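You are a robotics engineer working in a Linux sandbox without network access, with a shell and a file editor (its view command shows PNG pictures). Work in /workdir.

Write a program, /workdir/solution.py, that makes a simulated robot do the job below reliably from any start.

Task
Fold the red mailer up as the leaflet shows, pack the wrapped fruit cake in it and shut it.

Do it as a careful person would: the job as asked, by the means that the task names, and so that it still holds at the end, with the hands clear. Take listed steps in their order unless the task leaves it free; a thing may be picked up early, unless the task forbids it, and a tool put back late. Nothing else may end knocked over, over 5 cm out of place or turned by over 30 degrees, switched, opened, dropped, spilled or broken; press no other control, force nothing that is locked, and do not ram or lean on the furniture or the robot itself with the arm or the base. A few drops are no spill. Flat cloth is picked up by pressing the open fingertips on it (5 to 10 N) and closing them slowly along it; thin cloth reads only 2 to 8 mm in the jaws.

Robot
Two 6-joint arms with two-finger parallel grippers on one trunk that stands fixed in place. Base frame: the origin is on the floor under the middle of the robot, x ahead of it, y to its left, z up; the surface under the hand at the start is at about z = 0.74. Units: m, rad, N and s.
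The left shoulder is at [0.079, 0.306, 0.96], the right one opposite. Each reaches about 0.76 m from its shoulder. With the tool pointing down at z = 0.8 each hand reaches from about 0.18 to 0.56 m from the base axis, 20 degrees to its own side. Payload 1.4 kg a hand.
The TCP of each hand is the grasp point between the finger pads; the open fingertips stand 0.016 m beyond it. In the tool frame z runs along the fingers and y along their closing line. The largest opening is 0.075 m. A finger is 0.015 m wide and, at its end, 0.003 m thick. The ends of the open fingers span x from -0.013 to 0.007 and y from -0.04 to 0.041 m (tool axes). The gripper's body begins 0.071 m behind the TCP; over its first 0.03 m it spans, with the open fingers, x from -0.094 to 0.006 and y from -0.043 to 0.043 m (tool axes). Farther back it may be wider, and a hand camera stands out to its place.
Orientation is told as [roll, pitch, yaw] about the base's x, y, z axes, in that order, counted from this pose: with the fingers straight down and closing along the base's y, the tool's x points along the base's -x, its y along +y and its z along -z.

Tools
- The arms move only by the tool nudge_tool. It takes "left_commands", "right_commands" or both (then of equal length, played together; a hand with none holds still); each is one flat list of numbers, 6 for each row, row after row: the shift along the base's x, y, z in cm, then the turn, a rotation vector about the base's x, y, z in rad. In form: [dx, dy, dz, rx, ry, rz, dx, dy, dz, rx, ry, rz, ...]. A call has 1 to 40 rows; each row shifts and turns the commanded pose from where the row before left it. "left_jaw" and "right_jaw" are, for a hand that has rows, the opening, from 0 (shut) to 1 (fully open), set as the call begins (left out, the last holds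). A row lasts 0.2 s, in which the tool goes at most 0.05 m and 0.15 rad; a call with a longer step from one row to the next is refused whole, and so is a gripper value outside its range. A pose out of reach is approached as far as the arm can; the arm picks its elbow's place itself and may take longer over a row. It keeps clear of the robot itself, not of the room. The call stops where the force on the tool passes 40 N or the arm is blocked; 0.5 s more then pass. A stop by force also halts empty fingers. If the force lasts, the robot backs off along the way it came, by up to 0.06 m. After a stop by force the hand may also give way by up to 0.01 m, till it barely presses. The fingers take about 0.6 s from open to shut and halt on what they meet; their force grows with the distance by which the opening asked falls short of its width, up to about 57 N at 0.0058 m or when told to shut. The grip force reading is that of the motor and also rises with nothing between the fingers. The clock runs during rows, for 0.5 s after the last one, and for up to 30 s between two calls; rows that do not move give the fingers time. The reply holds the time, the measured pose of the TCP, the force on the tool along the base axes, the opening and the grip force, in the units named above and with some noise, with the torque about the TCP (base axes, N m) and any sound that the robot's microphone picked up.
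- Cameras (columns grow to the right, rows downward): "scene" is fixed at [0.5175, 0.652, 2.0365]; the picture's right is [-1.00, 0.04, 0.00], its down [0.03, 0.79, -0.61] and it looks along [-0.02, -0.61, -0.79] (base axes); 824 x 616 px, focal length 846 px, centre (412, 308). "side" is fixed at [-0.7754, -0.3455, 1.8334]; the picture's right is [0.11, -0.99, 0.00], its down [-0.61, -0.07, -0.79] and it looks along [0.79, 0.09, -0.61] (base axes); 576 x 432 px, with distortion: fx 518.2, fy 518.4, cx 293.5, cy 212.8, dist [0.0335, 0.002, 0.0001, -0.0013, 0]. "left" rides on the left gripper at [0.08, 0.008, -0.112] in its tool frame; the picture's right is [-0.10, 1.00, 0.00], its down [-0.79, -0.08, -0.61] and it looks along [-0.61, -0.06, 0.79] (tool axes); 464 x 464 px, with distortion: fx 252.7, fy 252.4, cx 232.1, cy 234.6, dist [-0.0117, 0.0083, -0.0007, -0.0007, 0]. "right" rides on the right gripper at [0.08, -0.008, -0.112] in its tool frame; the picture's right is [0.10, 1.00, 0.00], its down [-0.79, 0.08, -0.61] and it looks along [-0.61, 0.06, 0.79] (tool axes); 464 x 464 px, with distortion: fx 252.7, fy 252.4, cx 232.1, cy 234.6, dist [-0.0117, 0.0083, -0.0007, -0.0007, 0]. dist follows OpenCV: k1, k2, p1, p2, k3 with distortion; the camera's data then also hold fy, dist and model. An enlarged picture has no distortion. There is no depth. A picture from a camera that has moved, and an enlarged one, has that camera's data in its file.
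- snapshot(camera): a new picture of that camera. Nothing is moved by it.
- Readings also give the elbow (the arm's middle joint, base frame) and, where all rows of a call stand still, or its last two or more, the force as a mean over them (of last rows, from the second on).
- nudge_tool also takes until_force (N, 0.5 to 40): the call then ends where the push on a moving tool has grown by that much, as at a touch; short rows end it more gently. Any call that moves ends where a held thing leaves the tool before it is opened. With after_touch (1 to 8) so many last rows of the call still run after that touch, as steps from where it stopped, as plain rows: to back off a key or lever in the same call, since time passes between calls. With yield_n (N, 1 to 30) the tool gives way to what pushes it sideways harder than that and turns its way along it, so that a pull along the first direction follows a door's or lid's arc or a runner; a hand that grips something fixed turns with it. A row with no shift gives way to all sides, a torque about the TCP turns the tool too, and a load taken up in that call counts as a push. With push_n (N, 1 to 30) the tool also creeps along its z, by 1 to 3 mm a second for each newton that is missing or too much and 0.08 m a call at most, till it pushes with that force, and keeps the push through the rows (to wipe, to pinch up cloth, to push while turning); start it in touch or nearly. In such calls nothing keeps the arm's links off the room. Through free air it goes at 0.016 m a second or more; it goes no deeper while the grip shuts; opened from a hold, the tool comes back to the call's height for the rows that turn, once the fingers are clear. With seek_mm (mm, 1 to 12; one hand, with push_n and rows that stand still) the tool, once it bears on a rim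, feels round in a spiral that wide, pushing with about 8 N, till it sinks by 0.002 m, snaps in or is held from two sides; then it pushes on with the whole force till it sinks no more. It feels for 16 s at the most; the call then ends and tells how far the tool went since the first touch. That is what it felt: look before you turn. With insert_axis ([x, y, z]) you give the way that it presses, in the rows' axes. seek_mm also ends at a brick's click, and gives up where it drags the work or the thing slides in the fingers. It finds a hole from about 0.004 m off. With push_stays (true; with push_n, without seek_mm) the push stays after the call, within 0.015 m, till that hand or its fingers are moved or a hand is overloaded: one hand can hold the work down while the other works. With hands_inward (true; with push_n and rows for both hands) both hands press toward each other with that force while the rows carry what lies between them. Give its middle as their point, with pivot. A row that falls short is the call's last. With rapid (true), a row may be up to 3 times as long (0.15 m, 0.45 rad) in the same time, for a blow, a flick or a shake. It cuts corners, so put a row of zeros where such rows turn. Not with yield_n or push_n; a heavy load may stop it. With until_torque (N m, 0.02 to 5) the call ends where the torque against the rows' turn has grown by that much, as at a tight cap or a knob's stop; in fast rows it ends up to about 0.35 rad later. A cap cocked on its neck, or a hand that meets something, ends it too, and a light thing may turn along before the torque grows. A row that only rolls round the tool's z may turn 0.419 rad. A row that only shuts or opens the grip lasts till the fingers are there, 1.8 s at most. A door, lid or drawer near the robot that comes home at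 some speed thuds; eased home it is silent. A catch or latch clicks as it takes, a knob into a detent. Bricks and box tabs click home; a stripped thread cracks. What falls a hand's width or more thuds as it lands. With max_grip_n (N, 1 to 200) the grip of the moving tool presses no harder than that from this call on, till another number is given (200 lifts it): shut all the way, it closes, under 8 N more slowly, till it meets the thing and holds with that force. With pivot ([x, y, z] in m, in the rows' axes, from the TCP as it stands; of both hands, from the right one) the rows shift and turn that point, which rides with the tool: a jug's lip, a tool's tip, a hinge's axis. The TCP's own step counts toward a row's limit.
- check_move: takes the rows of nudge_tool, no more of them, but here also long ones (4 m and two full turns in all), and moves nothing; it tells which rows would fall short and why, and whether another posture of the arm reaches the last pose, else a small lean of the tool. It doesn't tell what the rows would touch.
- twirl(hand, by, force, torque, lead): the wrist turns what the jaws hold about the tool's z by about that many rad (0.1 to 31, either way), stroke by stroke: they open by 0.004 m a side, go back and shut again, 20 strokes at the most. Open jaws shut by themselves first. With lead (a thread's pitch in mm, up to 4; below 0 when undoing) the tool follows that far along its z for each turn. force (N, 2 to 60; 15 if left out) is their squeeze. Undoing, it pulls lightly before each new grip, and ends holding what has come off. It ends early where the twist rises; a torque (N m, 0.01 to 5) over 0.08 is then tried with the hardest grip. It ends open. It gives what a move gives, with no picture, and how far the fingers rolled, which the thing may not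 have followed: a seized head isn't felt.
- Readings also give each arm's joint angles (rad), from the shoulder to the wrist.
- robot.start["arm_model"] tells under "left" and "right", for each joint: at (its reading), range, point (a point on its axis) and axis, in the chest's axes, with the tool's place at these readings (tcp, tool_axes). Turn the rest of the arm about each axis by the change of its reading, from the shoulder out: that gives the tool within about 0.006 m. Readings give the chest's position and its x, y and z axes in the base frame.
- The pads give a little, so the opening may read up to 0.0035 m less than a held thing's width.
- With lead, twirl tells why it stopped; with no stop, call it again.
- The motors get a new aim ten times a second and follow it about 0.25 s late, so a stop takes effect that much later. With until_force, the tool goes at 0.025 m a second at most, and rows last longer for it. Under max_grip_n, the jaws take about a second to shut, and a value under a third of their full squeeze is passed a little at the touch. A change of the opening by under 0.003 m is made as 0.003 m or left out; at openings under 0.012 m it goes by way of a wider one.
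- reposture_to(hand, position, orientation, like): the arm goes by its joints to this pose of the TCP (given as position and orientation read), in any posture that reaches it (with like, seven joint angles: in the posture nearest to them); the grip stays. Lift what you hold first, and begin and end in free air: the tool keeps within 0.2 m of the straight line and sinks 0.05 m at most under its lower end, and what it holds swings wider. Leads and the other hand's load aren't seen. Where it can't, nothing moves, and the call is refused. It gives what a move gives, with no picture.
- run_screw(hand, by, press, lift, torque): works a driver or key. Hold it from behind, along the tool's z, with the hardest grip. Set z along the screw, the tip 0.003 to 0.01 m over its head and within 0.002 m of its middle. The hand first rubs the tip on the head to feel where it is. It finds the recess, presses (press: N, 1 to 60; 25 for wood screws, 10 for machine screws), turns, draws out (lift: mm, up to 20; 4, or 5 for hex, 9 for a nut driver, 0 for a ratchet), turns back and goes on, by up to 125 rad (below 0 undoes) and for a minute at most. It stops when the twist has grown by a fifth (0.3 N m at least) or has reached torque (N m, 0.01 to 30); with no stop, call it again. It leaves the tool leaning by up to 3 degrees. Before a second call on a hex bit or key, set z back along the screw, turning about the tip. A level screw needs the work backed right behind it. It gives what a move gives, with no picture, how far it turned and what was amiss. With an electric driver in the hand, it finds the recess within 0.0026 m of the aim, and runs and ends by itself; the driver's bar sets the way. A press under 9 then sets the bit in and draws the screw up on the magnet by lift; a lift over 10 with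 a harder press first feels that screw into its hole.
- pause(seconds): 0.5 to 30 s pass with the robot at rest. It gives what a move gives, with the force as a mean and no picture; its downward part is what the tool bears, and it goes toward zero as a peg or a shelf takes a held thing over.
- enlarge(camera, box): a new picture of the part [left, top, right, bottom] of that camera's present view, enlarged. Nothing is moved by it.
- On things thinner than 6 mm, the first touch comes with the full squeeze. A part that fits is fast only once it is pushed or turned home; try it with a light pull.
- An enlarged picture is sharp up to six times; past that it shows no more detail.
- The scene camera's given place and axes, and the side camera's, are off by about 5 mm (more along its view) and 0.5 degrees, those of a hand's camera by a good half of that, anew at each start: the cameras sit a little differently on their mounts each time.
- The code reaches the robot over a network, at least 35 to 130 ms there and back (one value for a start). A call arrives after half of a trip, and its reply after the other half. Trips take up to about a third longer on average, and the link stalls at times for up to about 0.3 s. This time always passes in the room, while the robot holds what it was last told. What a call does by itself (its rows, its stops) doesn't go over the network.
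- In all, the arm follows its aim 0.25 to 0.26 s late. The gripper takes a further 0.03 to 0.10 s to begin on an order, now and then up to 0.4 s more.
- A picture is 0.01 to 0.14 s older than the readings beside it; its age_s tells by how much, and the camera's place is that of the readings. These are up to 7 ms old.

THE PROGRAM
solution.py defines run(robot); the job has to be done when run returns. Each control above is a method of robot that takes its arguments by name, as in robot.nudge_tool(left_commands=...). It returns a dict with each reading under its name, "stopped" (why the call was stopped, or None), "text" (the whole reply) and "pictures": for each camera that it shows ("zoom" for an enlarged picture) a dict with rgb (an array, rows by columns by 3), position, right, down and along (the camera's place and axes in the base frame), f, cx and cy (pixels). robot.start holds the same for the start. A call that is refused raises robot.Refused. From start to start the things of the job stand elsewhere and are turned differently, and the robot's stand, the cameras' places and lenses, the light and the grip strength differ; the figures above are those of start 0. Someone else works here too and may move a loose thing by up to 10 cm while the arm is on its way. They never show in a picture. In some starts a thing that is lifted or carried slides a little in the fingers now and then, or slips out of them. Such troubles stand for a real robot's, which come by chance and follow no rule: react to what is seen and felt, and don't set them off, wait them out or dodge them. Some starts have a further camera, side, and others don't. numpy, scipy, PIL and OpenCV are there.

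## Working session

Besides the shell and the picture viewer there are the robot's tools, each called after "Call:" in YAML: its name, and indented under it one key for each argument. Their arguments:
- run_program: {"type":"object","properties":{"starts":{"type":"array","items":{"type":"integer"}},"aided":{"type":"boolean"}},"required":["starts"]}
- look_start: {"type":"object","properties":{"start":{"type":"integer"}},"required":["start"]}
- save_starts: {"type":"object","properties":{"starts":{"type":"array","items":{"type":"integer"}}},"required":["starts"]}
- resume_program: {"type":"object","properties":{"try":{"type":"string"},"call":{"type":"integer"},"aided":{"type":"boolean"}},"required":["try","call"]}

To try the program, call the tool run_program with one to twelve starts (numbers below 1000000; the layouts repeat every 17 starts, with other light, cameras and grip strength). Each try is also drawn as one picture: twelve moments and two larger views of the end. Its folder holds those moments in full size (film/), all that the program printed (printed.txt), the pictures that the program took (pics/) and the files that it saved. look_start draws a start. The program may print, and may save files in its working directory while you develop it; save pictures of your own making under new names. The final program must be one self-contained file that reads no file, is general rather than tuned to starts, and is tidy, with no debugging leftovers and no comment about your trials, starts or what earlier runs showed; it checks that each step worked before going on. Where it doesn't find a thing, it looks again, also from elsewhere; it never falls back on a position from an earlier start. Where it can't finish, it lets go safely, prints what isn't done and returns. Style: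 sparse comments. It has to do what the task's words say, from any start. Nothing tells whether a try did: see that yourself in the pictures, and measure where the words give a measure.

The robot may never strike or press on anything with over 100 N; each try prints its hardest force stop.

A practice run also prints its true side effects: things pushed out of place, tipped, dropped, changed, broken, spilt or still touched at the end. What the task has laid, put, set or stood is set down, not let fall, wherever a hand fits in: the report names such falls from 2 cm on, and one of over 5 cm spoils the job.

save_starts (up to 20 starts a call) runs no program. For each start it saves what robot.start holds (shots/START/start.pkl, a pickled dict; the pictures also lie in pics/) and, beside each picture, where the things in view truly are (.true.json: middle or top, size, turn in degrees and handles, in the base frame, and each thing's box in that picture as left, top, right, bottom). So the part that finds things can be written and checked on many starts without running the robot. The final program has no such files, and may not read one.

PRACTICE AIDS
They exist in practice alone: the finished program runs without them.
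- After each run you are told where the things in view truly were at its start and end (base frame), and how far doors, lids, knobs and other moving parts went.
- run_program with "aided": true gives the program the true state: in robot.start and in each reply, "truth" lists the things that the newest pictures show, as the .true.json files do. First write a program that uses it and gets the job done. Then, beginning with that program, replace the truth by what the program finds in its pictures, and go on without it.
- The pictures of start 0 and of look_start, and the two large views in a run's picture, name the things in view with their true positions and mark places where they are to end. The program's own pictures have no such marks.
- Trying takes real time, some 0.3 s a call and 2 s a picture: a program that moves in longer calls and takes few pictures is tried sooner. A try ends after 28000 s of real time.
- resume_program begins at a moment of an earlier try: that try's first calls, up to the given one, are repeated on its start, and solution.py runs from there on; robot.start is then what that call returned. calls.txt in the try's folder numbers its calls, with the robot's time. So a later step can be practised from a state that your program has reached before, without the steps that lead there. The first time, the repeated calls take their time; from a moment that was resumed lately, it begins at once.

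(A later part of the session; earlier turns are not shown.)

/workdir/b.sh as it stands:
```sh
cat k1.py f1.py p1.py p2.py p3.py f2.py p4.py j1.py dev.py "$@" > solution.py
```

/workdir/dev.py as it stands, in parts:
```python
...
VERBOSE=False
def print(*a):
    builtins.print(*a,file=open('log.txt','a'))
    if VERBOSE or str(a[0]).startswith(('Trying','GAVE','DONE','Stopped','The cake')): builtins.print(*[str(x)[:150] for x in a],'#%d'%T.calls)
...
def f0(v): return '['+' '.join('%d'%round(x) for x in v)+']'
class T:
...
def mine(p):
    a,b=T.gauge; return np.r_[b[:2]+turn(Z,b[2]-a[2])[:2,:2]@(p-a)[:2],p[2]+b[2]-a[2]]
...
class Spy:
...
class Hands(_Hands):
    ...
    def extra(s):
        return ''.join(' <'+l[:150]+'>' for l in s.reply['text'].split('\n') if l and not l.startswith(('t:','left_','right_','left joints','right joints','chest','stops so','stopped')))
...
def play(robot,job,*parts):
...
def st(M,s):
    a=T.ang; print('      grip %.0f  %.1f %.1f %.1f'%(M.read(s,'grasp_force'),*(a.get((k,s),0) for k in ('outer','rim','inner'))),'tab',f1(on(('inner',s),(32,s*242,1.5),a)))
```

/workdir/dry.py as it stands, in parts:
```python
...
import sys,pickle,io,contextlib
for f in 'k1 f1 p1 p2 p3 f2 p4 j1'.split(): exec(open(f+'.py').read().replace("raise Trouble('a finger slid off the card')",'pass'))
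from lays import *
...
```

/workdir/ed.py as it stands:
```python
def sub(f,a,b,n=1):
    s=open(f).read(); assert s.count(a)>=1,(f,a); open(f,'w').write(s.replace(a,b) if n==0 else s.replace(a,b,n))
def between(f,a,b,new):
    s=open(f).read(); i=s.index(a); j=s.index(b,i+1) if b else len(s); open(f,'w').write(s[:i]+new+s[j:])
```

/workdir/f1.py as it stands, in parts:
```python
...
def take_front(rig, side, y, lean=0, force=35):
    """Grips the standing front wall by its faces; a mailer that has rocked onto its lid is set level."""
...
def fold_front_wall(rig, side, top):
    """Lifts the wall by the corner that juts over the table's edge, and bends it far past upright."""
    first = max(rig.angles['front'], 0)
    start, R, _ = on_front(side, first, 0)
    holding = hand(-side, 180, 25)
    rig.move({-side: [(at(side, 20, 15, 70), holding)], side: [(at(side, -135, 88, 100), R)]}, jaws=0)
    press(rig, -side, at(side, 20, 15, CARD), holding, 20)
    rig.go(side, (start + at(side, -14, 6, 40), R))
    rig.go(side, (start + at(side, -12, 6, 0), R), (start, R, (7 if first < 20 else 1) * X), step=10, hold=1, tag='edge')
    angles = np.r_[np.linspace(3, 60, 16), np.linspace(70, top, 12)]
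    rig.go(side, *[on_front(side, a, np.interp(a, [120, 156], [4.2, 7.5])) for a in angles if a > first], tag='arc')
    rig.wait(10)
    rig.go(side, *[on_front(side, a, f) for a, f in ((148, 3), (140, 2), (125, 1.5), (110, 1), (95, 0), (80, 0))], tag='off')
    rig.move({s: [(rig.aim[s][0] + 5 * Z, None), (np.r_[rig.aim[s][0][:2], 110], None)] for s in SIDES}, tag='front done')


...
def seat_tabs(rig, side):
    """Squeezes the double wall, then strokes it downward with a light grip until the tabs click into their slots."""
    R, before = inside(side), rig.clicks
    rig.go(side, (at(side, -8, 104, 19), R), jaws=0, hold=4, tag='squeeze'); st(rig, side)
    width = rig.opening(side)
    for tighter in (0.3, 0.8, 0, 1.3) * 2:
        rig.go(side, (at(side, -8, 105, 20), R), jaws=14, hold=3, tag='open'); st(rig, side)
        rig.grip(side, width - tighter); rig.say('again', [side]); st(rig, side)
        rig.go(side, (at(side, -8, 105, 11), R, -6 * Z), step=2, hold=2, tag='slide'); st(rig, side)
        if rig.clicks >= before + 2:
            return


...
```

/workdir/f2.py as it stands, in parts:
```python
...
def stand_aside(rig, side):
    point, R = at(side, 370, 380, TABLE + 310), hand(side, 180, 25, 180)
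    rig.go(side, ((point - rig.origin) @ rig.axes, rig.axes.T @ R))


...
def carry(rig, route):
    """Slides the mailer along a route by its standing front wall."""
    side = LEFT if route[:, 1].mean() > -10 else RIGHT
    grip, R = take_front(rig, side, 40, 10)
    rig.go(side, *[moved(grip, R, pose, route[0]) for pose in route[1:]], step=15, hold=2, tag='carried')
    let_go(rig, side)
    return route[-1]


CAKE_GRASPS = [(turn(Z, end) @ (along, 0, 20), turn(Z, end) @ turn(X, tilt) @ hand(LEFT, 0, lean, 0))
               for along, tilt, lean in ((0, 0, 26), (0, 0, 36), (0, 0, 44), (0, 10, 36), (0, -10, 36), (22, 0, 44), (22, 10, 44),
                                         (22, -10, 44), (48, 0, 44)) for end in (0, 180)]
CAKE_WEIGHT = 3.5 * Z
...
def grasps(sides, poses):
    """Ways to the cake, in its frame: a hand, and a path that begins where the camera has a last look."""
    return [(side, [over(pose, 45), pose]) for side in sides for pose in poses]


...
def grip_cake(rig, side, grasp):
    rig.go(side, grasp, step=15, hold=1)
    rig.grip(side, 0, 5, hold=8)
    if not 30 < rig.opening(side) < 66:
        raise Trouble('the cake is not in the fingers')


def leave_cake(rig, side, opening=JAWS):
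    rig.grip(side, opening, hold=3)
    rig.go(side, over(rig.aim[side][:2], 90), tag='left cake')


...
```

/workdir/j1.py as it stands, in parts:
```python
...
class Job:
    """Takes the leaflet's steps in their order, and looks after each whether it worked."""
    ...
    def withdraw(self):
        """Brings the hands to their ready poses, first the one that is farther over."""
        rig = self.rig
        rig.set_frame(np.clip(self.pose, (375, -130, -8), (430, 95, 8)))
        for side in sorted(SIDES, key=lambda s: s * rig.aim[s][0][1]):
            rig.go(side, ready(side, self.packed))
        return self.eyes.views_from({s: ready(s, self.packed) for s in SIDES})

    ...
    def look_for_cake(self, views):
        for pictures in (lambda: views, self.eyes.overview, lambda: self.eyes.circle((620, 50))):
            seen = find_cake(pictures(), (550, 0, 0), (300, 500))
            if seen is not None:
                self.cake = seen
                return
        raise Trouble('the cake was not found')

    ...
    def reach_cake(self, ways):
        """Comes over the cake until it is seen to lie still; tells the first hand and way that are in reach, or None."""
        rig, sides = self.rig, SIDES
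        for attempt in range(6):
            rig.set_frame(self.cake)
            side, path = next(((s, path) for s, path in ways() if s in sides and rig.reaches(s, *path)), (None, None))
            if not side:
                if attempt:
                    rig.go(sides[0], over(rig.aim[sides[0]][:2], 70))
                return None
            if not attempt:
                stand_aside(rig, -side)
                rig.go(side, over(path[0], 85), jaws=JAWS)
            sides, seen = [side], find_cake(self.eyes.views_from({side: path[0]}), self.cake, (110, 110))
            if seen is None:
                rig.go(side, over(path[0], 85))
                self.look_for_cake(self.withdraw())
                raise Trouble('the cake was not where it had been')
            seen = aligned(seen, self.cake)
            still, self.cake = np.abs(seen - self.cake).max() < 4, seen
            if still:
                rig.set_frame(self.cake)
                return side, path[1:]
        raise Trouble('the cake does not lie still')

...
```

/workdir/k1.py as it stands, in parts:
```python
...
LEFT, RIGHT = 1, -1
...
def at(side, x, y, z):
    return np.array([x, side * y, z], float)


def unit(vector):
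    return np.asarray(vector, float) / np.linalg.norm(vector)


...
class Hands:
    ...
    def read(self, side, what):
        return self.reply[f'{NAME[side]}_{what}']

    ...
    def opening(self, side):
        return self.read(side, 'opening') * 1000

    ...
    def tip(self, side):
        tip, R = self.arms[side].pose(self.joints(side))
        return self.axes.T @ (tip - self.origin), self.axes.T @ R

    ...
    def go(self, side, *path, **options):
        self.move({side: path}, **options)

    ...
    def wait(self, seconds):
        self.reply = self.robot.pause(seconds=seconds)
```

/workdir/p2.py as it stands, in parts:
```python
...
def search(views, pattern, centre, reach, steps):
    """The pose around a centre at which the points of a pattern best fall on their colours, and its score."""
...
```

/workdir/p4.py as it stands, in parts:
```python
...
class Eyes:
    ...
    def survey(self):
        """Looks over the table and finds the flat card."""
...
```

View /workdir/runs/080_start15/film.png

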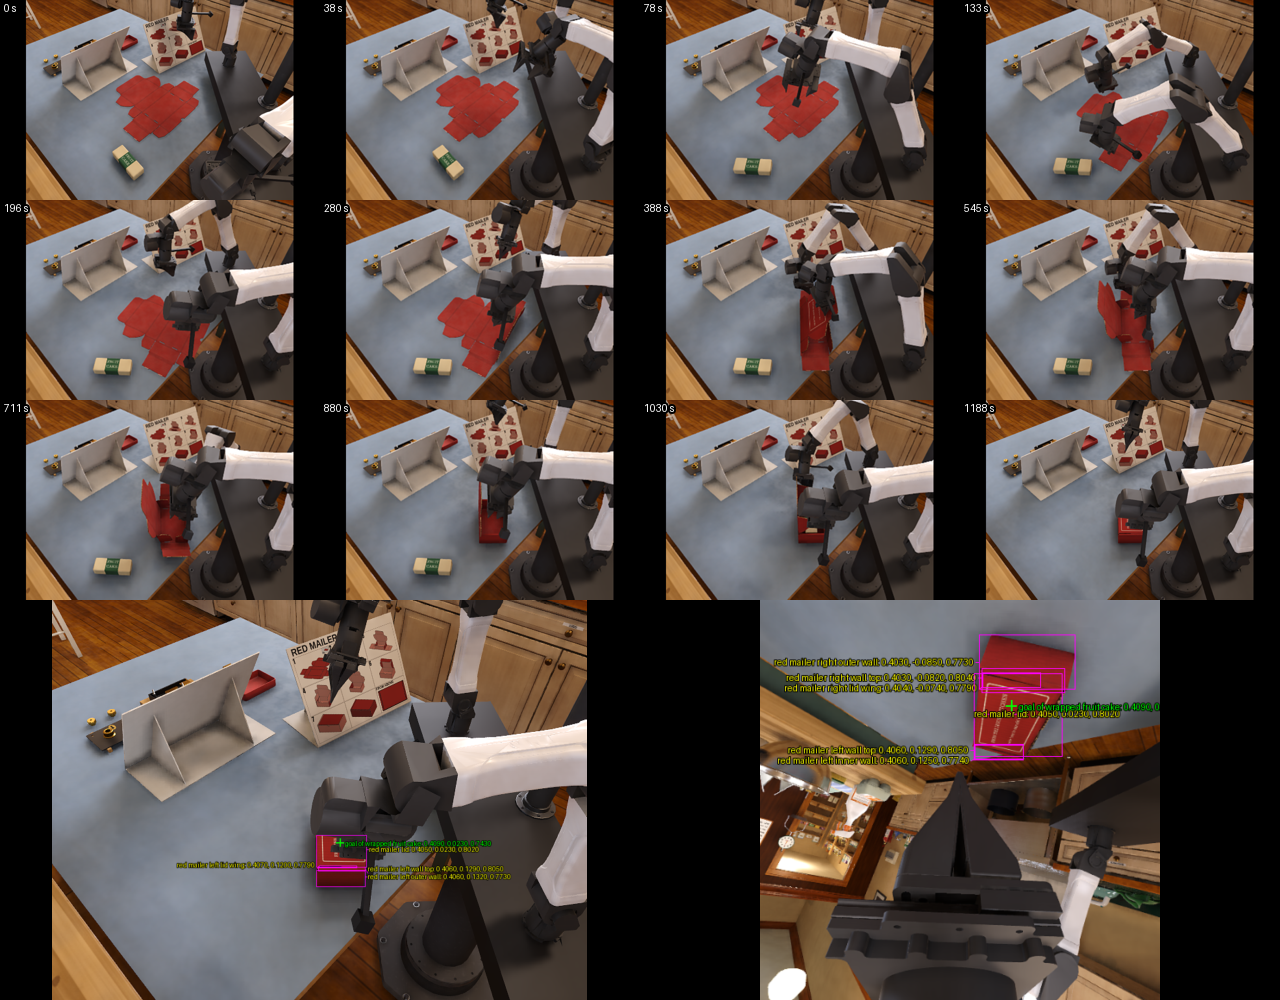

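```bash
cd /workdir && python3 - <<'E'
exec(open('ed.py').read())
sub('f2.py',"""    grip, R = take_front(rig, side, 40, 10)
""","""    stand_aside(rig, -side)
    grip, R = take_front(rig, side, 40, 10)
""")
sub('f1.py',"""    rig.go(side, (start + at(side, -14, 6, 40), R))
    rig.go(side, (start + at(side, -12, 6, 0), R), (start, R, (7 if first < 20 else 1) * X), step=10, hold=1, tag='edge')
""","""    rig.go(side, (start + at(side, -14, 6, 40), R), (start + at(side, -12, 6, 0), R), step=20)
    rig.go(side, *[(start, R, force * X) for force in np.linspace(0, 7 if first < 20 else 1, 5)], step=4, hold=1, tag='edge')
""")
E
cat > mk.py <<'E'
import re
s=''.join(open(f+'.py').read() for f in 'k1 f1 p1 p2 p3 f2 p4 j1'.split())
s=re.sub(r", tag=(?:'[^']*'|str\(way\))",'',s)
s=re.sub(r"; rig\.say\([^\n;]*\)",'',s); s=s.replace('; st(rig, side)','')
s=re.sub(r"\n *(sight_blank\.info|calibrate\.left) = [^\n]*",'',s)
assert not re.search(r"tag=|\bst\(|\.say\(|open\(",s)
open('clean.py','w').write(s); compile(s,'clean','exec'); print(len(s.split('\n')),'lines; longest',max(map(len,s.split('\n'))))
E
python3 mk.py; grep -E "^   cake|^> (park|pack)" runs/080_start20/log.txt | head -5
cat > x3.py <<'E'

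def run(robot):
    global VERBOSE
    job = Job(Spy(robot))
    def test():
        rig, eyes = job.rig, job.eyes
        eyes.survey(); job.pose = eyes.poses[0]; job.look_for_cake(eyes.views); job.withdraw()
        for rep in range(2):
            side, path = job.reach_cake(lambda: grasps([LEFT], CAKE_GRASPS[:4]))
            grip_cake(rig, side, *path); p, R = path[0]
            back = R[:, 2] * (-1, -1, 0); back = unit(back)
            for d, z in ((0, 15), (30, 15), (60, 15), (60, 50), (60, 92), (30, 92), (0, 92), (30, 92), (60, 92), (0, 92), (0, 50), (0, 15)):
                rig.go(side, (p + d * back + z * Z, R, CAKE_WEIGHT), step=15, carrying=True)
                q = mine(T.cake); c = rig.axes.T @ (np.r_[q[:2], 740 + T.cz] - rig.origin)
                print('  c', rep, d, z, f0(c - rig.tip(side)[0]), 'tilt %d w%.1f g%.1f Fz%.1f' % (T.ctilt, rig.opening(side), rig.read(side, 'grasp_force'), rig.read(side, 'ft_force')[2]), rig.extra())
            rig.go(side, (p, R), step=5, carrying=True); leave_cake(rig, side); job.withdraw()
    def safe():
        try: test()
        except Trouble as e:
            job.rig.wait(1); print('GAVE UP', e, job.rig.reply['text'][-200:], T.cake, T.cz, T.ctilt, job.rig.opening(1))
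    play(robot, job, safe)
E
sh b.sh x3.py
```

```text
1630 lines; longest 156
   cake [642 142 -63][4.0 3.0 -0.7]
> park_cake #30 t47
   cake [641 139 -63][3.3 0.4 -0.1]
   cake None
   cake [651 159 -13][2.3 2.1 0.3]
```

Call:
run_program:
  starts: [35,52,69,86,103,120]
  aided: true

```text
start 35: the program ran to its end; ended at 50 s after 30 calls; force stops 0; side effects: none; picture: runs/081_start35/film.png
truly, at the start (base frame, m): red mailer middle [0.358, -0.214, 0.741], turned -143.0 degrees; wrapped fruit cake middle [0.609, -0.036, 0.759], turned 161.0 degrees; red mailer inside top [0.361, -0.217, 0.743], turned -143.0 degrees; red mailer right outer wall middle [0.247, -0.299, 0.741], turned to 0.0 degrees (shut 90.0, open 0.0); red mailer right back ear middle [0.309, -0.367, 0.742], turned to 0.0 degrees (shut 90.0, open 0.0); red mailer right wall top middle [0.219, -0.32, 0.742], turned to 0.0 degrees (shut 90.0, open 0.0); red mailer back wall middle [0.415, -0.288, 0.742], turned to 0.0 degrees (shut 90.0, open 0.0); red mailer right front ear middle [0.197, -0.221, 0.741], turned to 0.0 degrees (shut 90.0, open 0.0); red mailer right inner wall middle [0.192, -0.341, 0.742], turned to 0.0 degrees (shut 90.0, open 0.0); red mailer front wall middle [0.302, -0.14, 0.741], turned to 0.0 degrees (shut 90.0, open 0.0); red mailer right lid wing middle [0.375, -0.435, 0.742], turned to 0.0 degrees (shut 90.0, open 0.0); red mailer lid middle [0.47, -0.361, 0.742], turned to -0.0 degrees (shut 90.0, open 0.0); red mailer left outer wall middle [0.47, -0.129, 0.741], turned to 0.0 degrees (shut 90.0, open 0.0); red mailer left back ear middle [0.519, -0.207, 0.742], turned to 0.0 degrees (shut 90.0, open 0.0); red mailer left front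 ear middle [0.408, -0.061, 0.741], turned to 0.0 degrees (shut 90.0, open 0.0); red mailer left wall top middle [0.497, -0.108, 0.742], turned to 0.0 degrees (shut 90.0, open 0.0)
truly, at the end (base frame, m): red mailer middle [0.358, -0.214, 0.741], turned -143.0 degrees; wrapped fruit cake middle [0.609, -0.036, 0.759], turned 161.0 degrees; red mailer inside top [0.361, -0.217, 0.743], turned -143.0 degrees; red mailer back wall middle [0.415, -0.288, 0.742], turned to 0.0 degrees (shut 90.0, open 0.0); red mailer right back ear middle [0.309, -0.367, 0.742], turned to 0.0 degrees (shut 90.0, open 0.0); red mailer right outer wall middle [0.247, -0.299, 0.741], turned to 0.0 degrees (shut 90.0, open 0.0); red mailer left front ear middle [0.408, -0.061, 0.741], turned to 0.0 degrees (shut 90.0, open 0.0); red mailer right lid wing middle [0.375, -0.435, 0.742], turned to 0.0 degrees (shut 90.0, open 0.0); red mailer lid middle [0.47, -0.361, 0.742], turned to -0.0 degrees (shut 90.0, open 0.0); red mailer right wall top middle [0.219, -0.32, 0.742], turned to 0.0 degrees (shut 90.0, open 0.0); red mailer right inner wall middle [0.192, -0.341, 0.742], turned to 0.0 degrees (shut 90.0, open 0.0); red mailer front wall middle [0.302, -0.14, 0.741], turned to 0.0 degrees (shut 90.0, open 0.0); red mailer right front ear middle [0.197, -0.221, 0.741], turned to 0.0 degrees (shut 90.0, open 0.0); red mailer left inner wall middle [0.525, -0.087, 0.742], turned to 0.0 degrees (shut 90.0, open 0.0); red mailer left wall top middle [0.497, -0.108, 0.742], turned to 0.0 degrees (shut 90.0, open 0.0); red mailer left back ear middle [0.519, -0.207, 0.742], turned to 0.0 degrees (shut 90.0, open 0.0)
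truly, parts that move: red mailer right outer wall turns from 90 (shut) to 0 (open) degrees: 0 at the start, 0 to 0 on the way, 0 at the end; red mailer right back ear turns from 90 (shut) to 0 (open) degrees: 0 at the start, 0 to 0 on the way, 0 at the end; red mailer right wall top turns from 90 (shut) to 0 (open) degrees: 0 at the start, 0 to 0 on the way, 0 at the end; red mailer back wall turns from 90 (shut) to 0 (open) degrees: 0 at the start, 0 to 0 on the way, 0 at the end; red mailer right front ear turns from 90 (shut) to 0 (open) degrees: 0 at the start, 0 to 0 on the way, 0 at the end; red mailer right inner wall turns from 90 (shut) to 0 (open) degrees: 0 at the start, 0 to 0 on the way, 0 at the end; red mailer front wall turns from 90 (shut) to 0 (open) degrees: 0 at the start, 0 to 0 on the way, 0 at the end; red mailer right lid wing turns from 90 (shut) to 0 (open) degrees: 0 at the start, 0 to 0 on the way, 0 at the end
GAVE UP crash TypeError: cannot unpack non-iterable NoneType object #30

start 52: the program ran to its end; ended at 51 s after 30 calls; force stops 0; side effects: none; picture: runs/081_start52/film.png
truly, at the start (base frame, m): red mailer middle [0.358, -0.214, 0.741], turned -143.0 degrees; wrapped fruit cake middle [0.609, -0.036, 0.759], turned 161.0 degrees; red mailer inside top [0.361, -0.217, 0.743], turned -143.0 degrees; red mailer right back ear middle [0.309, -0.367, 0.742], turned to 0.0 degrees (shut 90.0, open 0.0); red mailer back wall middle [0.415, -0.288, 0.742], turned to 0.0 degrees (shut 90.0, open 0.0); red mailer right outer wall middle [0.247, -0.299, 0.741], turned to 0.0 degrees (shut 90.0, open 0.0); red mailer right lid wing middle [0.375, -0.435, 0.742], turned to 0.0 degrees (shut 90.0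, open 0.0); red mailer right wall top middle [0.219, -0.32, 0.742], turned to 0.0 degrees (shut 90.0, open 0.0); red mailer lid middle [0.47, -0.361, 0.742], turned to -0.0 degrees (shut 90.0, open 0.0); red mailer right inner wall middle [0.192, -0.341, 0.742], turned to 0.0 degrees (shut 90.0, open 0.0); red mailer right front ear middle [0.197, -0.221, 0.741], turned to 0.0 degrees (shut 90.0, open 0.0); red mailer front wall middle [0.302, -0.14, 0.741], turned to 0.0 degrees (shut 90.0, open 0.0); red mailer tuck flap middle [0.523, -0.431, 0.741], turned to 0.0 degrees (shut 90.0, open 0.0); red mailer left back ear middle [0.519, -0.207, 0.742], turned to 0.0 degrees (shut 90.0, open 0.0); red mailer left lid wing middle [0.567, -0.289, 0.742], turned to 0.0 degrees (shut 90.0, open 0.0); red mailer left outer wall middle [0.47, -0.129, 0.741], turned to 0.0 degrees (shut 90.0, open 0.0)
truly, at the end (base frame, m): red mailer middle [0.358, -0.214, 0.741], turned -143.0 degrees; wrapped fruit cake middle [0.609, -0.036, 0.759], turned 161.0 degrees; red mailer inside top [0.361, -0.217, 0.743], turned -143.0 degrees; red mailer back wall middle [0.415, -0.288, 0.742], turned to 0.0 degrees (shut 90.0, open 0.0); red mailer right back ear middle [0.309, -0.367, 0.742], turned to 0.0 degrees (shut 90.0, open 0.0); red mailer left front ear middle [0.408, -0.061, 0.741], turned to 0.0 degrees (shut 90.0, open 0.0); red mailer right outer wall middle [0.247, -0.299, 0.741], turned to 0.0 degrees (shut 90.0, open 0.0); red mailer right lid wing middle [0.375, -0.435, 0.742], turned to 0.0 degrees (shut 90.0, open 0.0); red mailer lid middle [0.47, -0.361, 0.742], turned to -0.0 degrees (shut 90.0, open 0.0); red mailer right wall top middle [0.219, -0.32, 0.742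], turned to 0.0 degrees (shut 90.0, open 0.0); red mailer right inner wall middle [0.192, -0.341, 0.742], turned to 0.0 degrees (shut 90.0, open 0.0); red mailer left inner wall middle [0.525, -0.087, 0.742], turned to 0.0 degrees (shut 90.0, open 0.0); red mailer left wall top middle [0.497, -0.108, 0.742], turned to 0.0 degrees (shut 90.0, open 0.0); red mailer front wall middle [0.302, -0.14, 0.741], turned to 0.0 degrees (shut 90.0, open 0.0); red mailer right front ear middle [0.197, -0.221, 0.741], turned to 0.0 degrees (shut 90.0, open 0.0); red mailer left outer wall middle [0.47, -0.129, 0.741], turned to 0.0 degrees (shut 90.0, open 0.0)
truly, parts that move: red mailer right back ear turns from 90 (shut) to 0 (open) degrees: 0 at the start, 0 to 0 on the way, 0 at the end; red mailer back wall turns from 90 (shut) to 0 (open) degrees: 0 at the start, 0 to 0 on the way, 0 at the end; red mailer right outer wall turns from 90 (shut) to 0 (open) degrees: 0 at the start, 0 to 0 on the way, 0 at the end; red mailer right lid wing turns from 90 (shut) to 0 (open) degrees: 0 at the start, 0 to 0 on the way, 0 at the end; red mailer right wall top turns from 90 (shut) to 0 (open) degrees: 0 at the start, 0 to 0 on the way, 0 at the end; red mailer lid turns from 90 (shut) to 0 (open) degrees: -0 at the start, -0 to -0 on the way, -0 at the end; red mailer right inner wall turns from 90 (shut) to 0 (open) degrees: 0 at the start, 0 to 0 on the way, 0 at the end; red mailer right front ear turns from 90 (shut) to 0 (open) degrees: 0 at the start, 0 to 0 on the way, 0 at the end
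GAVE UP crash TypeError: cannot unpack non-iterable NoneType object #30

start 69: the program ran to its end; ended at 53 s after 30 calls; force stops 0; side effects: none; picture: runs/081_start69/film.png
truly, at the start (base frame, m): red mailer middle [0.358, -0.214, 0.741], turned -143.0 degrees; wrapped fruit cake middle [0.609, -0.036, 0.759], turned 161.0 degrees; red mailer inside top [0.361, -0.217, 0.743], turned -143.0 degrees; red mailer right back ear middle [0.309, -0.367, 0.742], turned to 0.0 degrees (shut 90.0, open 0.0); red mailer right outer wall middle [0.247, -0.299, 0.741], turned to 0.0 degrees (shut 90.0, open 0.0); red mailer back wall middle [0.415, -0.288, 0.742], turned to 0.0 degrees (shut 90.0, open 0.0); red mailer right wall top middle [0.219, -0.32, 0.742], turned to 0.0 degrees (shut 90.0, open 0.0); red mailer right lid wing middle [0.375, -0.435, 0.742], turned to 0.0 degrees (shut 90.0, open 0.0); red mailer right inner wall middle [0.192, -0.341, 0.742], turned to 0.0 degrees (shut 90.0, open 0.0); red mailer lid middle [0.47, -0.361, 0.742], turned to -0.0 degrees (shut 90.0, open 0.0); red mailer right front ear middle [0.197, -0.221, 0.741], turned to 0.0 degrees (shut 90.0, open 0.0); red mailer front wall middle [0.302, -0.14, 0.741], turned to 0.0 degrees (shut 90.0, open 0.0); red mailer left back ear middle [0.519, -0.207, 0.742], turned to 0.0 degrees (shut 90.0, open 0.0); red mailer tuck flap middle [0.523, -0.431, 0.741], turned to 0.0 degrees (shut 90.0, open 0.0); red mailer left outer wall middle [0.47, -0.129, 0.741], turned to 0.0 degrees (shut 90.0, open 0.0); red mailer left lid wing middle [0.567, -0.289, 0.742], turned to 0.0 degrees (shut 90.0, open 0.0)
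truly, at the end (base frame, m): red mailer middle [0.358, -0.214, 0.741], turned -143.0 degrees; wrapped fruit cake middle [0.609, -0.036, 0.759], turned 161.0 degrees; red mailer inside top [0.361, -0.217, 0.743], turned -143.0 degrees; red mailer back wall middle [0.415, -0.288, 0.742], turned to 0.0 degrees (shut 90.0, open 0.0); red mailer right back ear middle [0.309, -0.367, 0.742], turned to 0.0 degrees (shut 90.0, open 0.0); red mailer right outer wall middle [0.247, -0.299, 0.741], turned to 0.0 degrees (shut 90.0, open 0.0); red mailer left front ear middle [0.408, -0.061, 0.741], turned to 0.0 degrees (shut 90.0, open 0.0); red mailer right lid wing middle [0.375, -0.435, 0.742], turned to 0.0 degrees (shut 90.0, open 0.0); red mailer lid middle [0.47, -0.361, 0.742], turned to -0.0 degrees (shut 90.0, open 0.0); red mailer right wall top middle [0.219, -0.32, 0.742], turned to 0.0 degrees (shut 90.0, open 0.0); red mailer right inner wall middle [0.192, -0.341, 0.742], turned to 0.0 degrees (shut 90.0, open 0.0); red mailer front wall middle [0.302, -0.14, 0.741], turned to 0.0 degrees (shut 90.0, open 0.0); red mailer right front ear middle [0.197, -0.221, 0.741], turned to 0.0 degrees (shut 90.0, open 0.0); red mailer left inner wall middle [0.525, -0.087, 0.742], turned to 0.0 degrees (shut 90.0, open 0.0); red mailer left wall top middle [0.497, -0.108, 0.742], turned to 0.0 degrees (shut 90.0, open 0.0); red mailer left outer wall middle [0.47, -0.129, 0.741], turned to 0.0 degrees (shut 90.0, open 0.0)
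truly, parts that move: red mailer right back ear turns from 90 (shut) to 0 (open) degrees: 0 at the start, 0 to 0 on the way, 0 at the end; red mailer right outer wall turns from 90 (shut) to 0 (open) degrees: 0 at the start, 0 to 0 on the way, 0 at the end; red mailer back wall turns from 90 (shut) to 0 (open) degrees: 0 at the start, 0 to 0 on the way, 0 at the end; red mailer right wall top turns from 90 (shut) to 0 (open) degrees: 0 at the start, 0 to 0 on the way, 0 at the end; red mailer right lid wing turns from 90 (shut) to 0 (open) degrees: 0 at the start, 0 to 0 on the way, 0 at the end; red mailer right inner wall turns from 90 (shut) to 0 (open) degrees: 0 at the start, 0 to 0 on the way, 0 at the end; red mailer lid turns from 90 (shut) to 0 (open) degrees: -0 at the start, -0 to -0 on the way, -0 at the end; red mailer right front ear turns from 90 (shut) to 0 (open) degrees: 0 at the start, 0 to 0 on the way, 0 at the end
GAVE UP crash TypeError: cannot unpack non-iterable NoneType object #30

start 86: the program ran to its end; ended at 52 s after 30 calls; force stops 0; side effects: none; picture: runs/081_start86/film.png
truly, at the start (base frame, m): red mailer middle [0.358, -0.214, 0.741], turned -143.0 degrees; wrapped fruit cake middle [0.609, -0.036, 0.759], turned 161.0 degrees; red mailer inside top [0.361, -0.217, 0.743], turned -143.0 degrees; red mailer right outer wall middle [0.247, -0.299, 0.741], turned to 0.0 degrees (shut 90.0, open 0.0); red mailer right wall top middle [0.219, -0.32, 0.742], turned to 0.0 degrees (shut 90.0, open 0.0); red mailer right front ear middle [0.197, -0.221, 0.741], turned to 0.0 degrees (shut 90.0, open 0.0); red mailer right back ear middle [0.309, -0.367, 0.742], turned to 0.0 degrees (shut 90.0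, open 0.0); red mailer front wall middle [0.302, -0.14, 0.741], turned to 0.0 degrees (shut 90.0, open 0.0); red mailer back wall middle [0.415, -0.288, 0.742], turned to 0.0 degrees (shut 90.0, open 0.0); red mailer right inner wall middle [0.192, -0.341, 0.742], turned to 0.0 degrees (shut 90.0, open 0.0); red mailer right lid wing middle [0.375, -0.435, 0.742], turned to 0.0 degrees (shut 90.0, open 0.0); red mailer lid middle [0.47, -0.361, 0.742], turned to -0.0 degrees (shut 90.0, open 0.0); red mailer left outer wall middle [0.47, -0.129, 0.741], turned to 0.0 degrees (shut 90.0, open 0.0); red mailer left front ear middle [0.408, -0.061, 0.741], turned to 0.0 degrees (shut 90.0, open 0.0); red mailer left back ear middle [0.519, -0.207, 0.742], turned to 0.0 degrees (shut 90.0, open 0.0); red mailer left wall top middle [0.497, -0.108, 0.742], turned to 0.0 degrees (shut 90.0, open 0.0)
truly, at the end (base frame, m): red mailer middle [0.358, -0.214, 0.741], turned -143.0 degrees; wrapped fruit cake middle [0.609, -0.036, 0.759], turned 161.0 degrees; red mailer inside top [0.361, -0.217, 0.743], turned -143.0 degrees; red mailer back wall middle [0.415, -0.288, 0.742], turned to 0.0 degrees (shut 90.0, open 0.0); red mailer right back ear middle [0.309, -0.367, 0.742], turned to 0.0 degrees (shut 90.0, open 0.0); red mailer right outer wall middle [0.247, -0.299, 0.741], turned to 0.0 degrees (shut 90.0, open 0.0); red mailer left front ear middle [0.408, -0.061, 0.741], turned to 0.0 degrees (shut 90.0, open 0.0); red mailer right lid wing middle [0.375, -0.435, 0.742], turned to 0.0 degrees (shut 90.0, open 0.0); red mailer lid middle [0.47, -0.361, 0.742], turned to -0.0 degrees (shut 90.0, open 0.0); red mailer right wall top middle [0.219, -0.32, 0.742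], turned to 0.0 degrees (shut 90.0, open 0.0); red mailer right inner wall middle [0.192, -0.341, 0.742], turned to 0.0 degrees (shut 90.0, open 0.0); red mailer front wall middle [0.302, -0.14, 0.741], turned to 0.0 degrees (shut 90.0, open 0.0); red mailer right front ear middle [0.197, -0.221, 0.741], turned to 0.0 degrees (shut 90.0, open 0.0); red mailer left inner wall middle [0.525, -0.087, 0.742], turned to 0.0 degrees (shut 90.0, open 0.0); red mailer left wall top middle [0.497, -0.108, 0.742], turned to 0.0 degrees (shut 90.0, open 0.0); red mailer left outer wall middle [0.47, -0.129, 0.741], turned to 0.0 degrees (shut 90.0, open 0.0)
truly, parts that move: red mailer right outer wall turns from 90 (shut) to 0 (open) degrees: 0 at the start, 0 to 0 on the way, 0 at the end; red mailer right wall top turns from 90 (shut) to 0 (open) degrees: 0 at the start, 0 to 0 on the way, 0 at the end; red mailer right front ear turns from 90 (shut) to 0 (open) degrees: 0 at the start, 0 to 0 on the way, 0 at the end; red mailer right back ear turns from 90 (shut) to 0 (open) degrees: 0 at the start, 0 to 0 on the way, 0 at the end; red mailer front wall turns from 90 (shut) to 0 (open) degrees: 0 at the start, 0 to 0 on the way, 0 at the end; red mailer back wall turns from 90 (shut) to 0 (open) degrees: 0 at the start, 0 to 0 on the way, 0 at the end; red mailer right inner wall turns from 90 (shut) to 0 (open) degrees: 0 at the start, 0 to 0 on the way, 0 at the end; red mailer right lid wing turns from 90 (shut) to 0 (open) degrees: 0 at the start, 0 to 0 on the way, 0 at the end
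GAVE UP crash TypeError: cannot unpack non-iterable NoneType object #30

start 103: the program ran to its end; ended at 51 s after 30 calls; force stops 0; side effects: none; picture: runs/081_start103/film.png
truly, at the start (base frame, m): red mailer middle [0.358, -0.214, 0.741], turned -143.0 degrees; wrapped fruit cake middle [0.609, -0.036, 0.759], turned 161.0 degrees; red mailer inside top [0.361, -0.217, 0.743], turned -143.0 degrees; red mailer right outer wall middle [0.247, -0.299, 0.741], turned to 0.0 degrees (shut 90.0, open 0.0); red mailer right wall top middle [0.219, -0.32, 0.742], turned to 0.0 degrees (shut 90.0, open 0.0); red mailer right front ear middle [0.197, -0.221, 0.741], turned to 0.0 degrees (shut 90.0, open 0.0); red mailer front wall middle [0.302, -0.14, 0.741], turned to 0.0 degrees (shut 90.0, open 0.0); red mailer right back ear middle [0.309, -0.367, 0.742], turned to 0.0 degrees (shut 90.0, open 0.0); red mailer back wall middle [0.415, -0.288, 0.742], turned to 0.0 degrees (shut 90.0, open 0.0); red mailer right inner wall middle [0.192, -0.341, 0.742], turned to 0.0 degrees (shut 90.0, open 0.0); red mailer right lid wing middle [0.375, -0.435, 0.742], turned to 0.0 degrees (shut 90.0, open 0.0); red mailer lid middle [0.47, -0.361, 0.742], turned to -0.0 degrees (shut 90.0, open 0.0); red mailer left outer wall middle [0.47, -0.129, 0.741], turned to 0.0 degrees (shut 90.0, open 0.0); red mailer left front ear middle [0.408, -0.061, 0.741], turned to 0.0 degrees (shut 90.0, open 0.0); red mailer left back ear middle [0.519, -0.207, 0.742], turned to 0.0 degrees (shut 90.0, open 0.0); red mailer left wall top middle [0.497, -0.108, 0.742], turned to 0.0 degrees (shut 90.0, open 0.0)
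truly, at the end (base frame, m): red mailer middle [0.358, -0.214, 0.741], turned -143.0 degrees; wrapped fruit cake middle [0.609, -0.036, 0.759], turned 161.0 degrees; red mailer inside top [0.361, -0.217, 0.743], turned -143.0 degrees; red mailer back wall middle [0.415, -0.288, 0.742], turned to 0.0 degrees (shut 90.0, open 0.0); red mailer right back ear middle [0.309, -0.367, 0.742], turned to 0.0 degrees (shut 90.0, open 0.0); red mailer right outer wall middle [0.247, -0.299, 0.741], turned to 0.0 degrees (shut 90.0, open 0.0); red mailer left front ear middle [0.408, -0.061, 0.741], turned to 0.0 degrees (shut 90.0, open 0.0); red mailer right lid wing middle [0.375, -0.435, 0.742], turned to 0.0 degrees (shut 90.0, open 0.0); red mailer lid middle [0.47, -0.361, 0.742], turned to -0.0 degrees (shut 90.0, open 0.0); red mailer right wall top middle [0.219, -0.32, 0.742], turned to 0.0 degrees (shut 90.0, open 0.0); red mailer right inner wall middle [0.192, -0.341, 0.742], turned to 0.0 degrees (shut 90.0, open 0.0); red mailer front wall middle [0.302, -0.14, 0.741], turned to 0.0 degrees (shut 90.0, open 0.0); red mailer right front ear middle [0.197, -0.221, 0.741], turned to 0.0 degrees (shut 90.0, open 0.0); red mailer left inner wall middle [0.525, -0.087, 0.742], turned to 0.0 degrees (shut 90.0, open 0.0); red mailer left wall top middle [0.497, -0.108, 0.742], turned to 0.0 degrees (shut 90.0, open 0.0); red mailer left back ear middle [0.519, -0.207, 0.742], turned to 0.0 degrees (shut 90.0, open 0.0)
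truly, parts that move: red mailer right outer wall turns from 90 (shut) to 0 (open) degrees: 0 at the start, 0 to 0 on the way, 0 at the end; red mailer right wall top turns from 90 (shut) to 0 (open) degrees: 0 at the start, 0 to 0 on the way, 0 at the end; red mailer right front ear turns from 90 (shut) to 0 (open) degrees: 0 at the start, 0 to 0 on the way, 0 at the end; red mailer front wall turns from 90 (shut) to 0 (open) degrees: 0 at the start, 0 to 0 on the way, 0 at the end; red mailer right back ear turns from 90 (shut) to 0 (open) degrees: 0 at the start, 0 to 0 on the way, 0 at the end; red mailer back wall turns from 90 (shut) to 0 (open) degrees: 0 at the start, 0 to 0 on the way, 0 at the end; red mailer right inner wall turns from 90 (shut) to 0 (open) degrees: 0 at the start, 0 to 0 on the way, 0 at the end; red mailer right lid wing turns from 90 (shut) to 0 (open) degrees: 0 at the start, 0 to 0 on the way, 0 at the end
GAVE UP crash TypeError: cannot unpack non-iterable NoneType object #30

start 120: the program ran to its end; ended at 50 s after 30 calls; force stops 0; side effects: none; picture: runs/081_start120/film.png
truly, at the start (base frame, m): red mailer middle [0.358, -0.214, 0.741], turned -143.0 degrees; wrapped fruit cake middle [0.609, -0.036, 0.759], turned 161.0 degrees; red mailer inside top [0.361, -0.217, 0.743], turned -143.0 degrees; red mailer right outer wall middle [0.247, -0.299, 0.741], turned to 0.0 degrees (shut 90.0, open 0.0); red mailer right wall top middle [0.219, -0.32, 0.742], turned to 0.0 degrees (shut 90.0, open 0.0); red mailer right front ear middle [0.197, -0.221, 0.741], turned to 0.0 degrees (shut 90.0, open 0.0); red mailer right back ear middle [0.309, -0.367, 0.742], turned to 0.0 degrees (shut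 90.0, open 0.0); red mailer front wall middle [0.302, -0.14, 0.741], turned to 0.0 degrees (shut 90.0, open 0.0); red mailer back wall middle [0.415, -0.288, 0.742], turned to 0.0 degrees (shut 90.0, open 0.0); red mailer right inner wall middle [0.192, -0.341, 0.742], turned to 0.0 degrees (shut 90.0, open 0.0); red mailer right lid wing middle [0.375, -0.435, 0.742], turned to 0.0 degrees (shut 90.0, open 0.0); red mailer lid middle [0.47, -0.361, 0.742], turned to -0.0 degrees (shut 90.0, open 0.0); red mailer left outer wall middle [0.47, -0.129, 0.741], turned to 0.0 degrees (shut 90.0, open 0.0); red mailer left front ear middle [0.408, -0.061, 0.741], turned to 0.0 degrees (shut 90.0, open 0.0); red mailer left back ear middle [0.519, -0.207, 0.742], turned to 0.0 degrees (shut 90.0, open 0.0); red mailer left wall top middle [0.497, -0.108, 0.742], turned to 0.0 degrees (shut 90.0, open 0.0)
truly, at the end (base frame, m): red mailer middle [0.358, -0.214, 0.741], turned -143.0 degrees; wrapped fruit cake middle [0.609, -0.036, 0.759], turned 161.0 degrees; red mailer inside top [0.361, -0.217, 0.743], turned -143.0 degrees; red mailer back wall middle [0.415, -0.288, 0.742], turned to 0.0 degrees (shut 90.0, open 0.0); red mailer right back ear middle [0.309, -0.367, 0.742], turned to 0.0 degrees (shut 90.0, open 0.0); red mailer right outer wall middle [0.247, -0.299, 0.741], turned to 0.0 degrees (shut 90.0, open 0.0); red mailer right lid wing middle [0.375, -0.435, 0.742], turned to 0.0 degrees (shut 90.0, open 0.0); red mailer left front ear middle [0.408, -0.061, 0.741], turned to 0.0 degrees (shut 90.0, open 0.0); red mailer lid middle [0.47, -0.361, 0.742], turned to -0.0 degrees (shut 90.0, open 0.0); red mailer right wall top middle [0.219, -0.32,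 0.742], turned to 0.0 degrees (shut 90.0, open 0.0); red mailer right inner wall middle [0.192, -0.341, 0.742], turned to 0.0 degrees (shut 90.0, open 0.0); red mailer front wall middle [0.302, -0.14, 0.741], turned to 0.0 degrees (shut 90.0, open 0.0); red mailer right front ear middle [0.197, -0.221, 0.741], turned to 0.0 degrees (shut 90.0, open 0.0); red mailer left inner wall middle [0.525, -0.087, 0.742], turned to 0.0 degrees (shut 90.0, open 0.0); red mailer left wall top middle [0.497, -0.108, 0.742], turned to 0.0 degrees (shut 90.0, open 0.0); red mailer left back ear middle [0.519, -0.207, 0.742], turned to 0.0 degrees (shut 90.0, open 0.0)
truly, parts that move: red mailer right outer wall turns from 90 (shut) to 0 (open) degrees: 0 at the start, 0 to 0 on the way, 0 at the end; red mailer right wall top turns from 90 (shut) to 0 (open) degrees: 0 at the start, 0 to 0 on the way, 0 at the end; red mailer right front ear turns from 90 (shut) to 0 (open) degrees: 0 at the start, 0 to 0 on the way, 0 at the end; red mailer right back ear turns from 90 (shut) to 0 (open) degrees: 0 at the start, 0 to 0 on the way, 0 at the end; red mailer front wall turns from 90 (shut) to 0 (open) degrees: 0 at the start, 0 to 0 on the way, 0 at the end; red mailer back wall turns from 90 (shut) to 0 (open) degrees: 0 at the start, 0 to 0 on the way, 0 at the end; red mailer right inner wall turns from 90 (shut) to 0 (open) degrees: 0 at the start, 0 to 0 on the way, 0 at the end; red mailer right lid wing turns from 90 (shut) to 0 (open) degrees: 0 at the start, 0 to 0 on the way, 0 at the end
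GAVE UP crash TypeError: cannot unpack non-iterable NoneType object #30
```

```bash
cd /workdir && ls && cat mk.py && cat b.sh && python3 mk.py && wc clean.py && ls runs | tail -20
```

```text
b.sh
cal2.pkl
cal3.pkl
calfit.py
clean.py
col.py
dev.py
dev2.py
dry.py
e.py
e1.py
e2.py
e3.py
e4.py
e5.py
ed.py
ev.py
f1.py
f2.py
fake.py
fing.py
ik.py
j1.py
k1.py
lay.py
lays.py
lib0.py
lib1.py
mk.py
mom.py
mont.py
off.py
old
p1.py
p2.py
p3.py
p4.py
pics
reach.py
rec.py
rect0.py
room.py
runs
s1.py
s2.py
s3.py
s4.py
s5.py
s6.py
s7.py
shots
solution.py
st2.py
start0
stiff.py
stiff2.py
syn.py
t10.py
t11.py
t12.py
t13.py
t14.py
t15.py
t16.py
t17.py
t18.py
t19.py
t20.py
t21.py
t22.py
t23.py
t24.py
t25.py
t26.py
t27.py
t28.py
t29.py
t3.py
t30.py
t31.py
t32.py
t33.py
t34.py
t35.py
t36.py
t37.py
t38.py
t39.py
t4.py
t40.py
t5.py
t6.py
t7.py
t8.py
t9.py
top.py
v
vis0.py
x1.py
x2.py
x3.py
x4.py
import re
s=''.join(open(f+'.py').read() for f in 'k1 f1 p1 p2 p3 f2 p4 j1'.split())
s=re.sub(r", tag=(?:'[^']*'|str\(way\))",'',s)
s=re.sub(r"; rig\.say\([^\n;]*\)",'',s); s=s.replace('; st(rig, side)','')
s=re.sub(r"\n *(sight_blank\.info|calibrate\.left) = [^\n]*",'',s)
assert not re.search(r"tag=|\bst\(|\.say\(|open\(",s)
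open('clean.py','w').write(s); compile(s,'clean','exec'); print(len(s.split('\n')),'lines; longest',max(map(len,s.split('\n'))))
cat k1.py f1.py p1.py p2.py p3.py f2.py p4.py j1.py dev.py "$@" > solution.py
1630 lines; longest 156
 1629 10137 77303 clean.py
078_start4
078_start7
079_start1
079_start10
079_start3
079_start6
079_start8
079_start9
080_start15
080_start16
080_start18
080_start20
080_start24
080_start28
081_start103
081_start120
081_start35
081_start52
081_start69
081_start86
```

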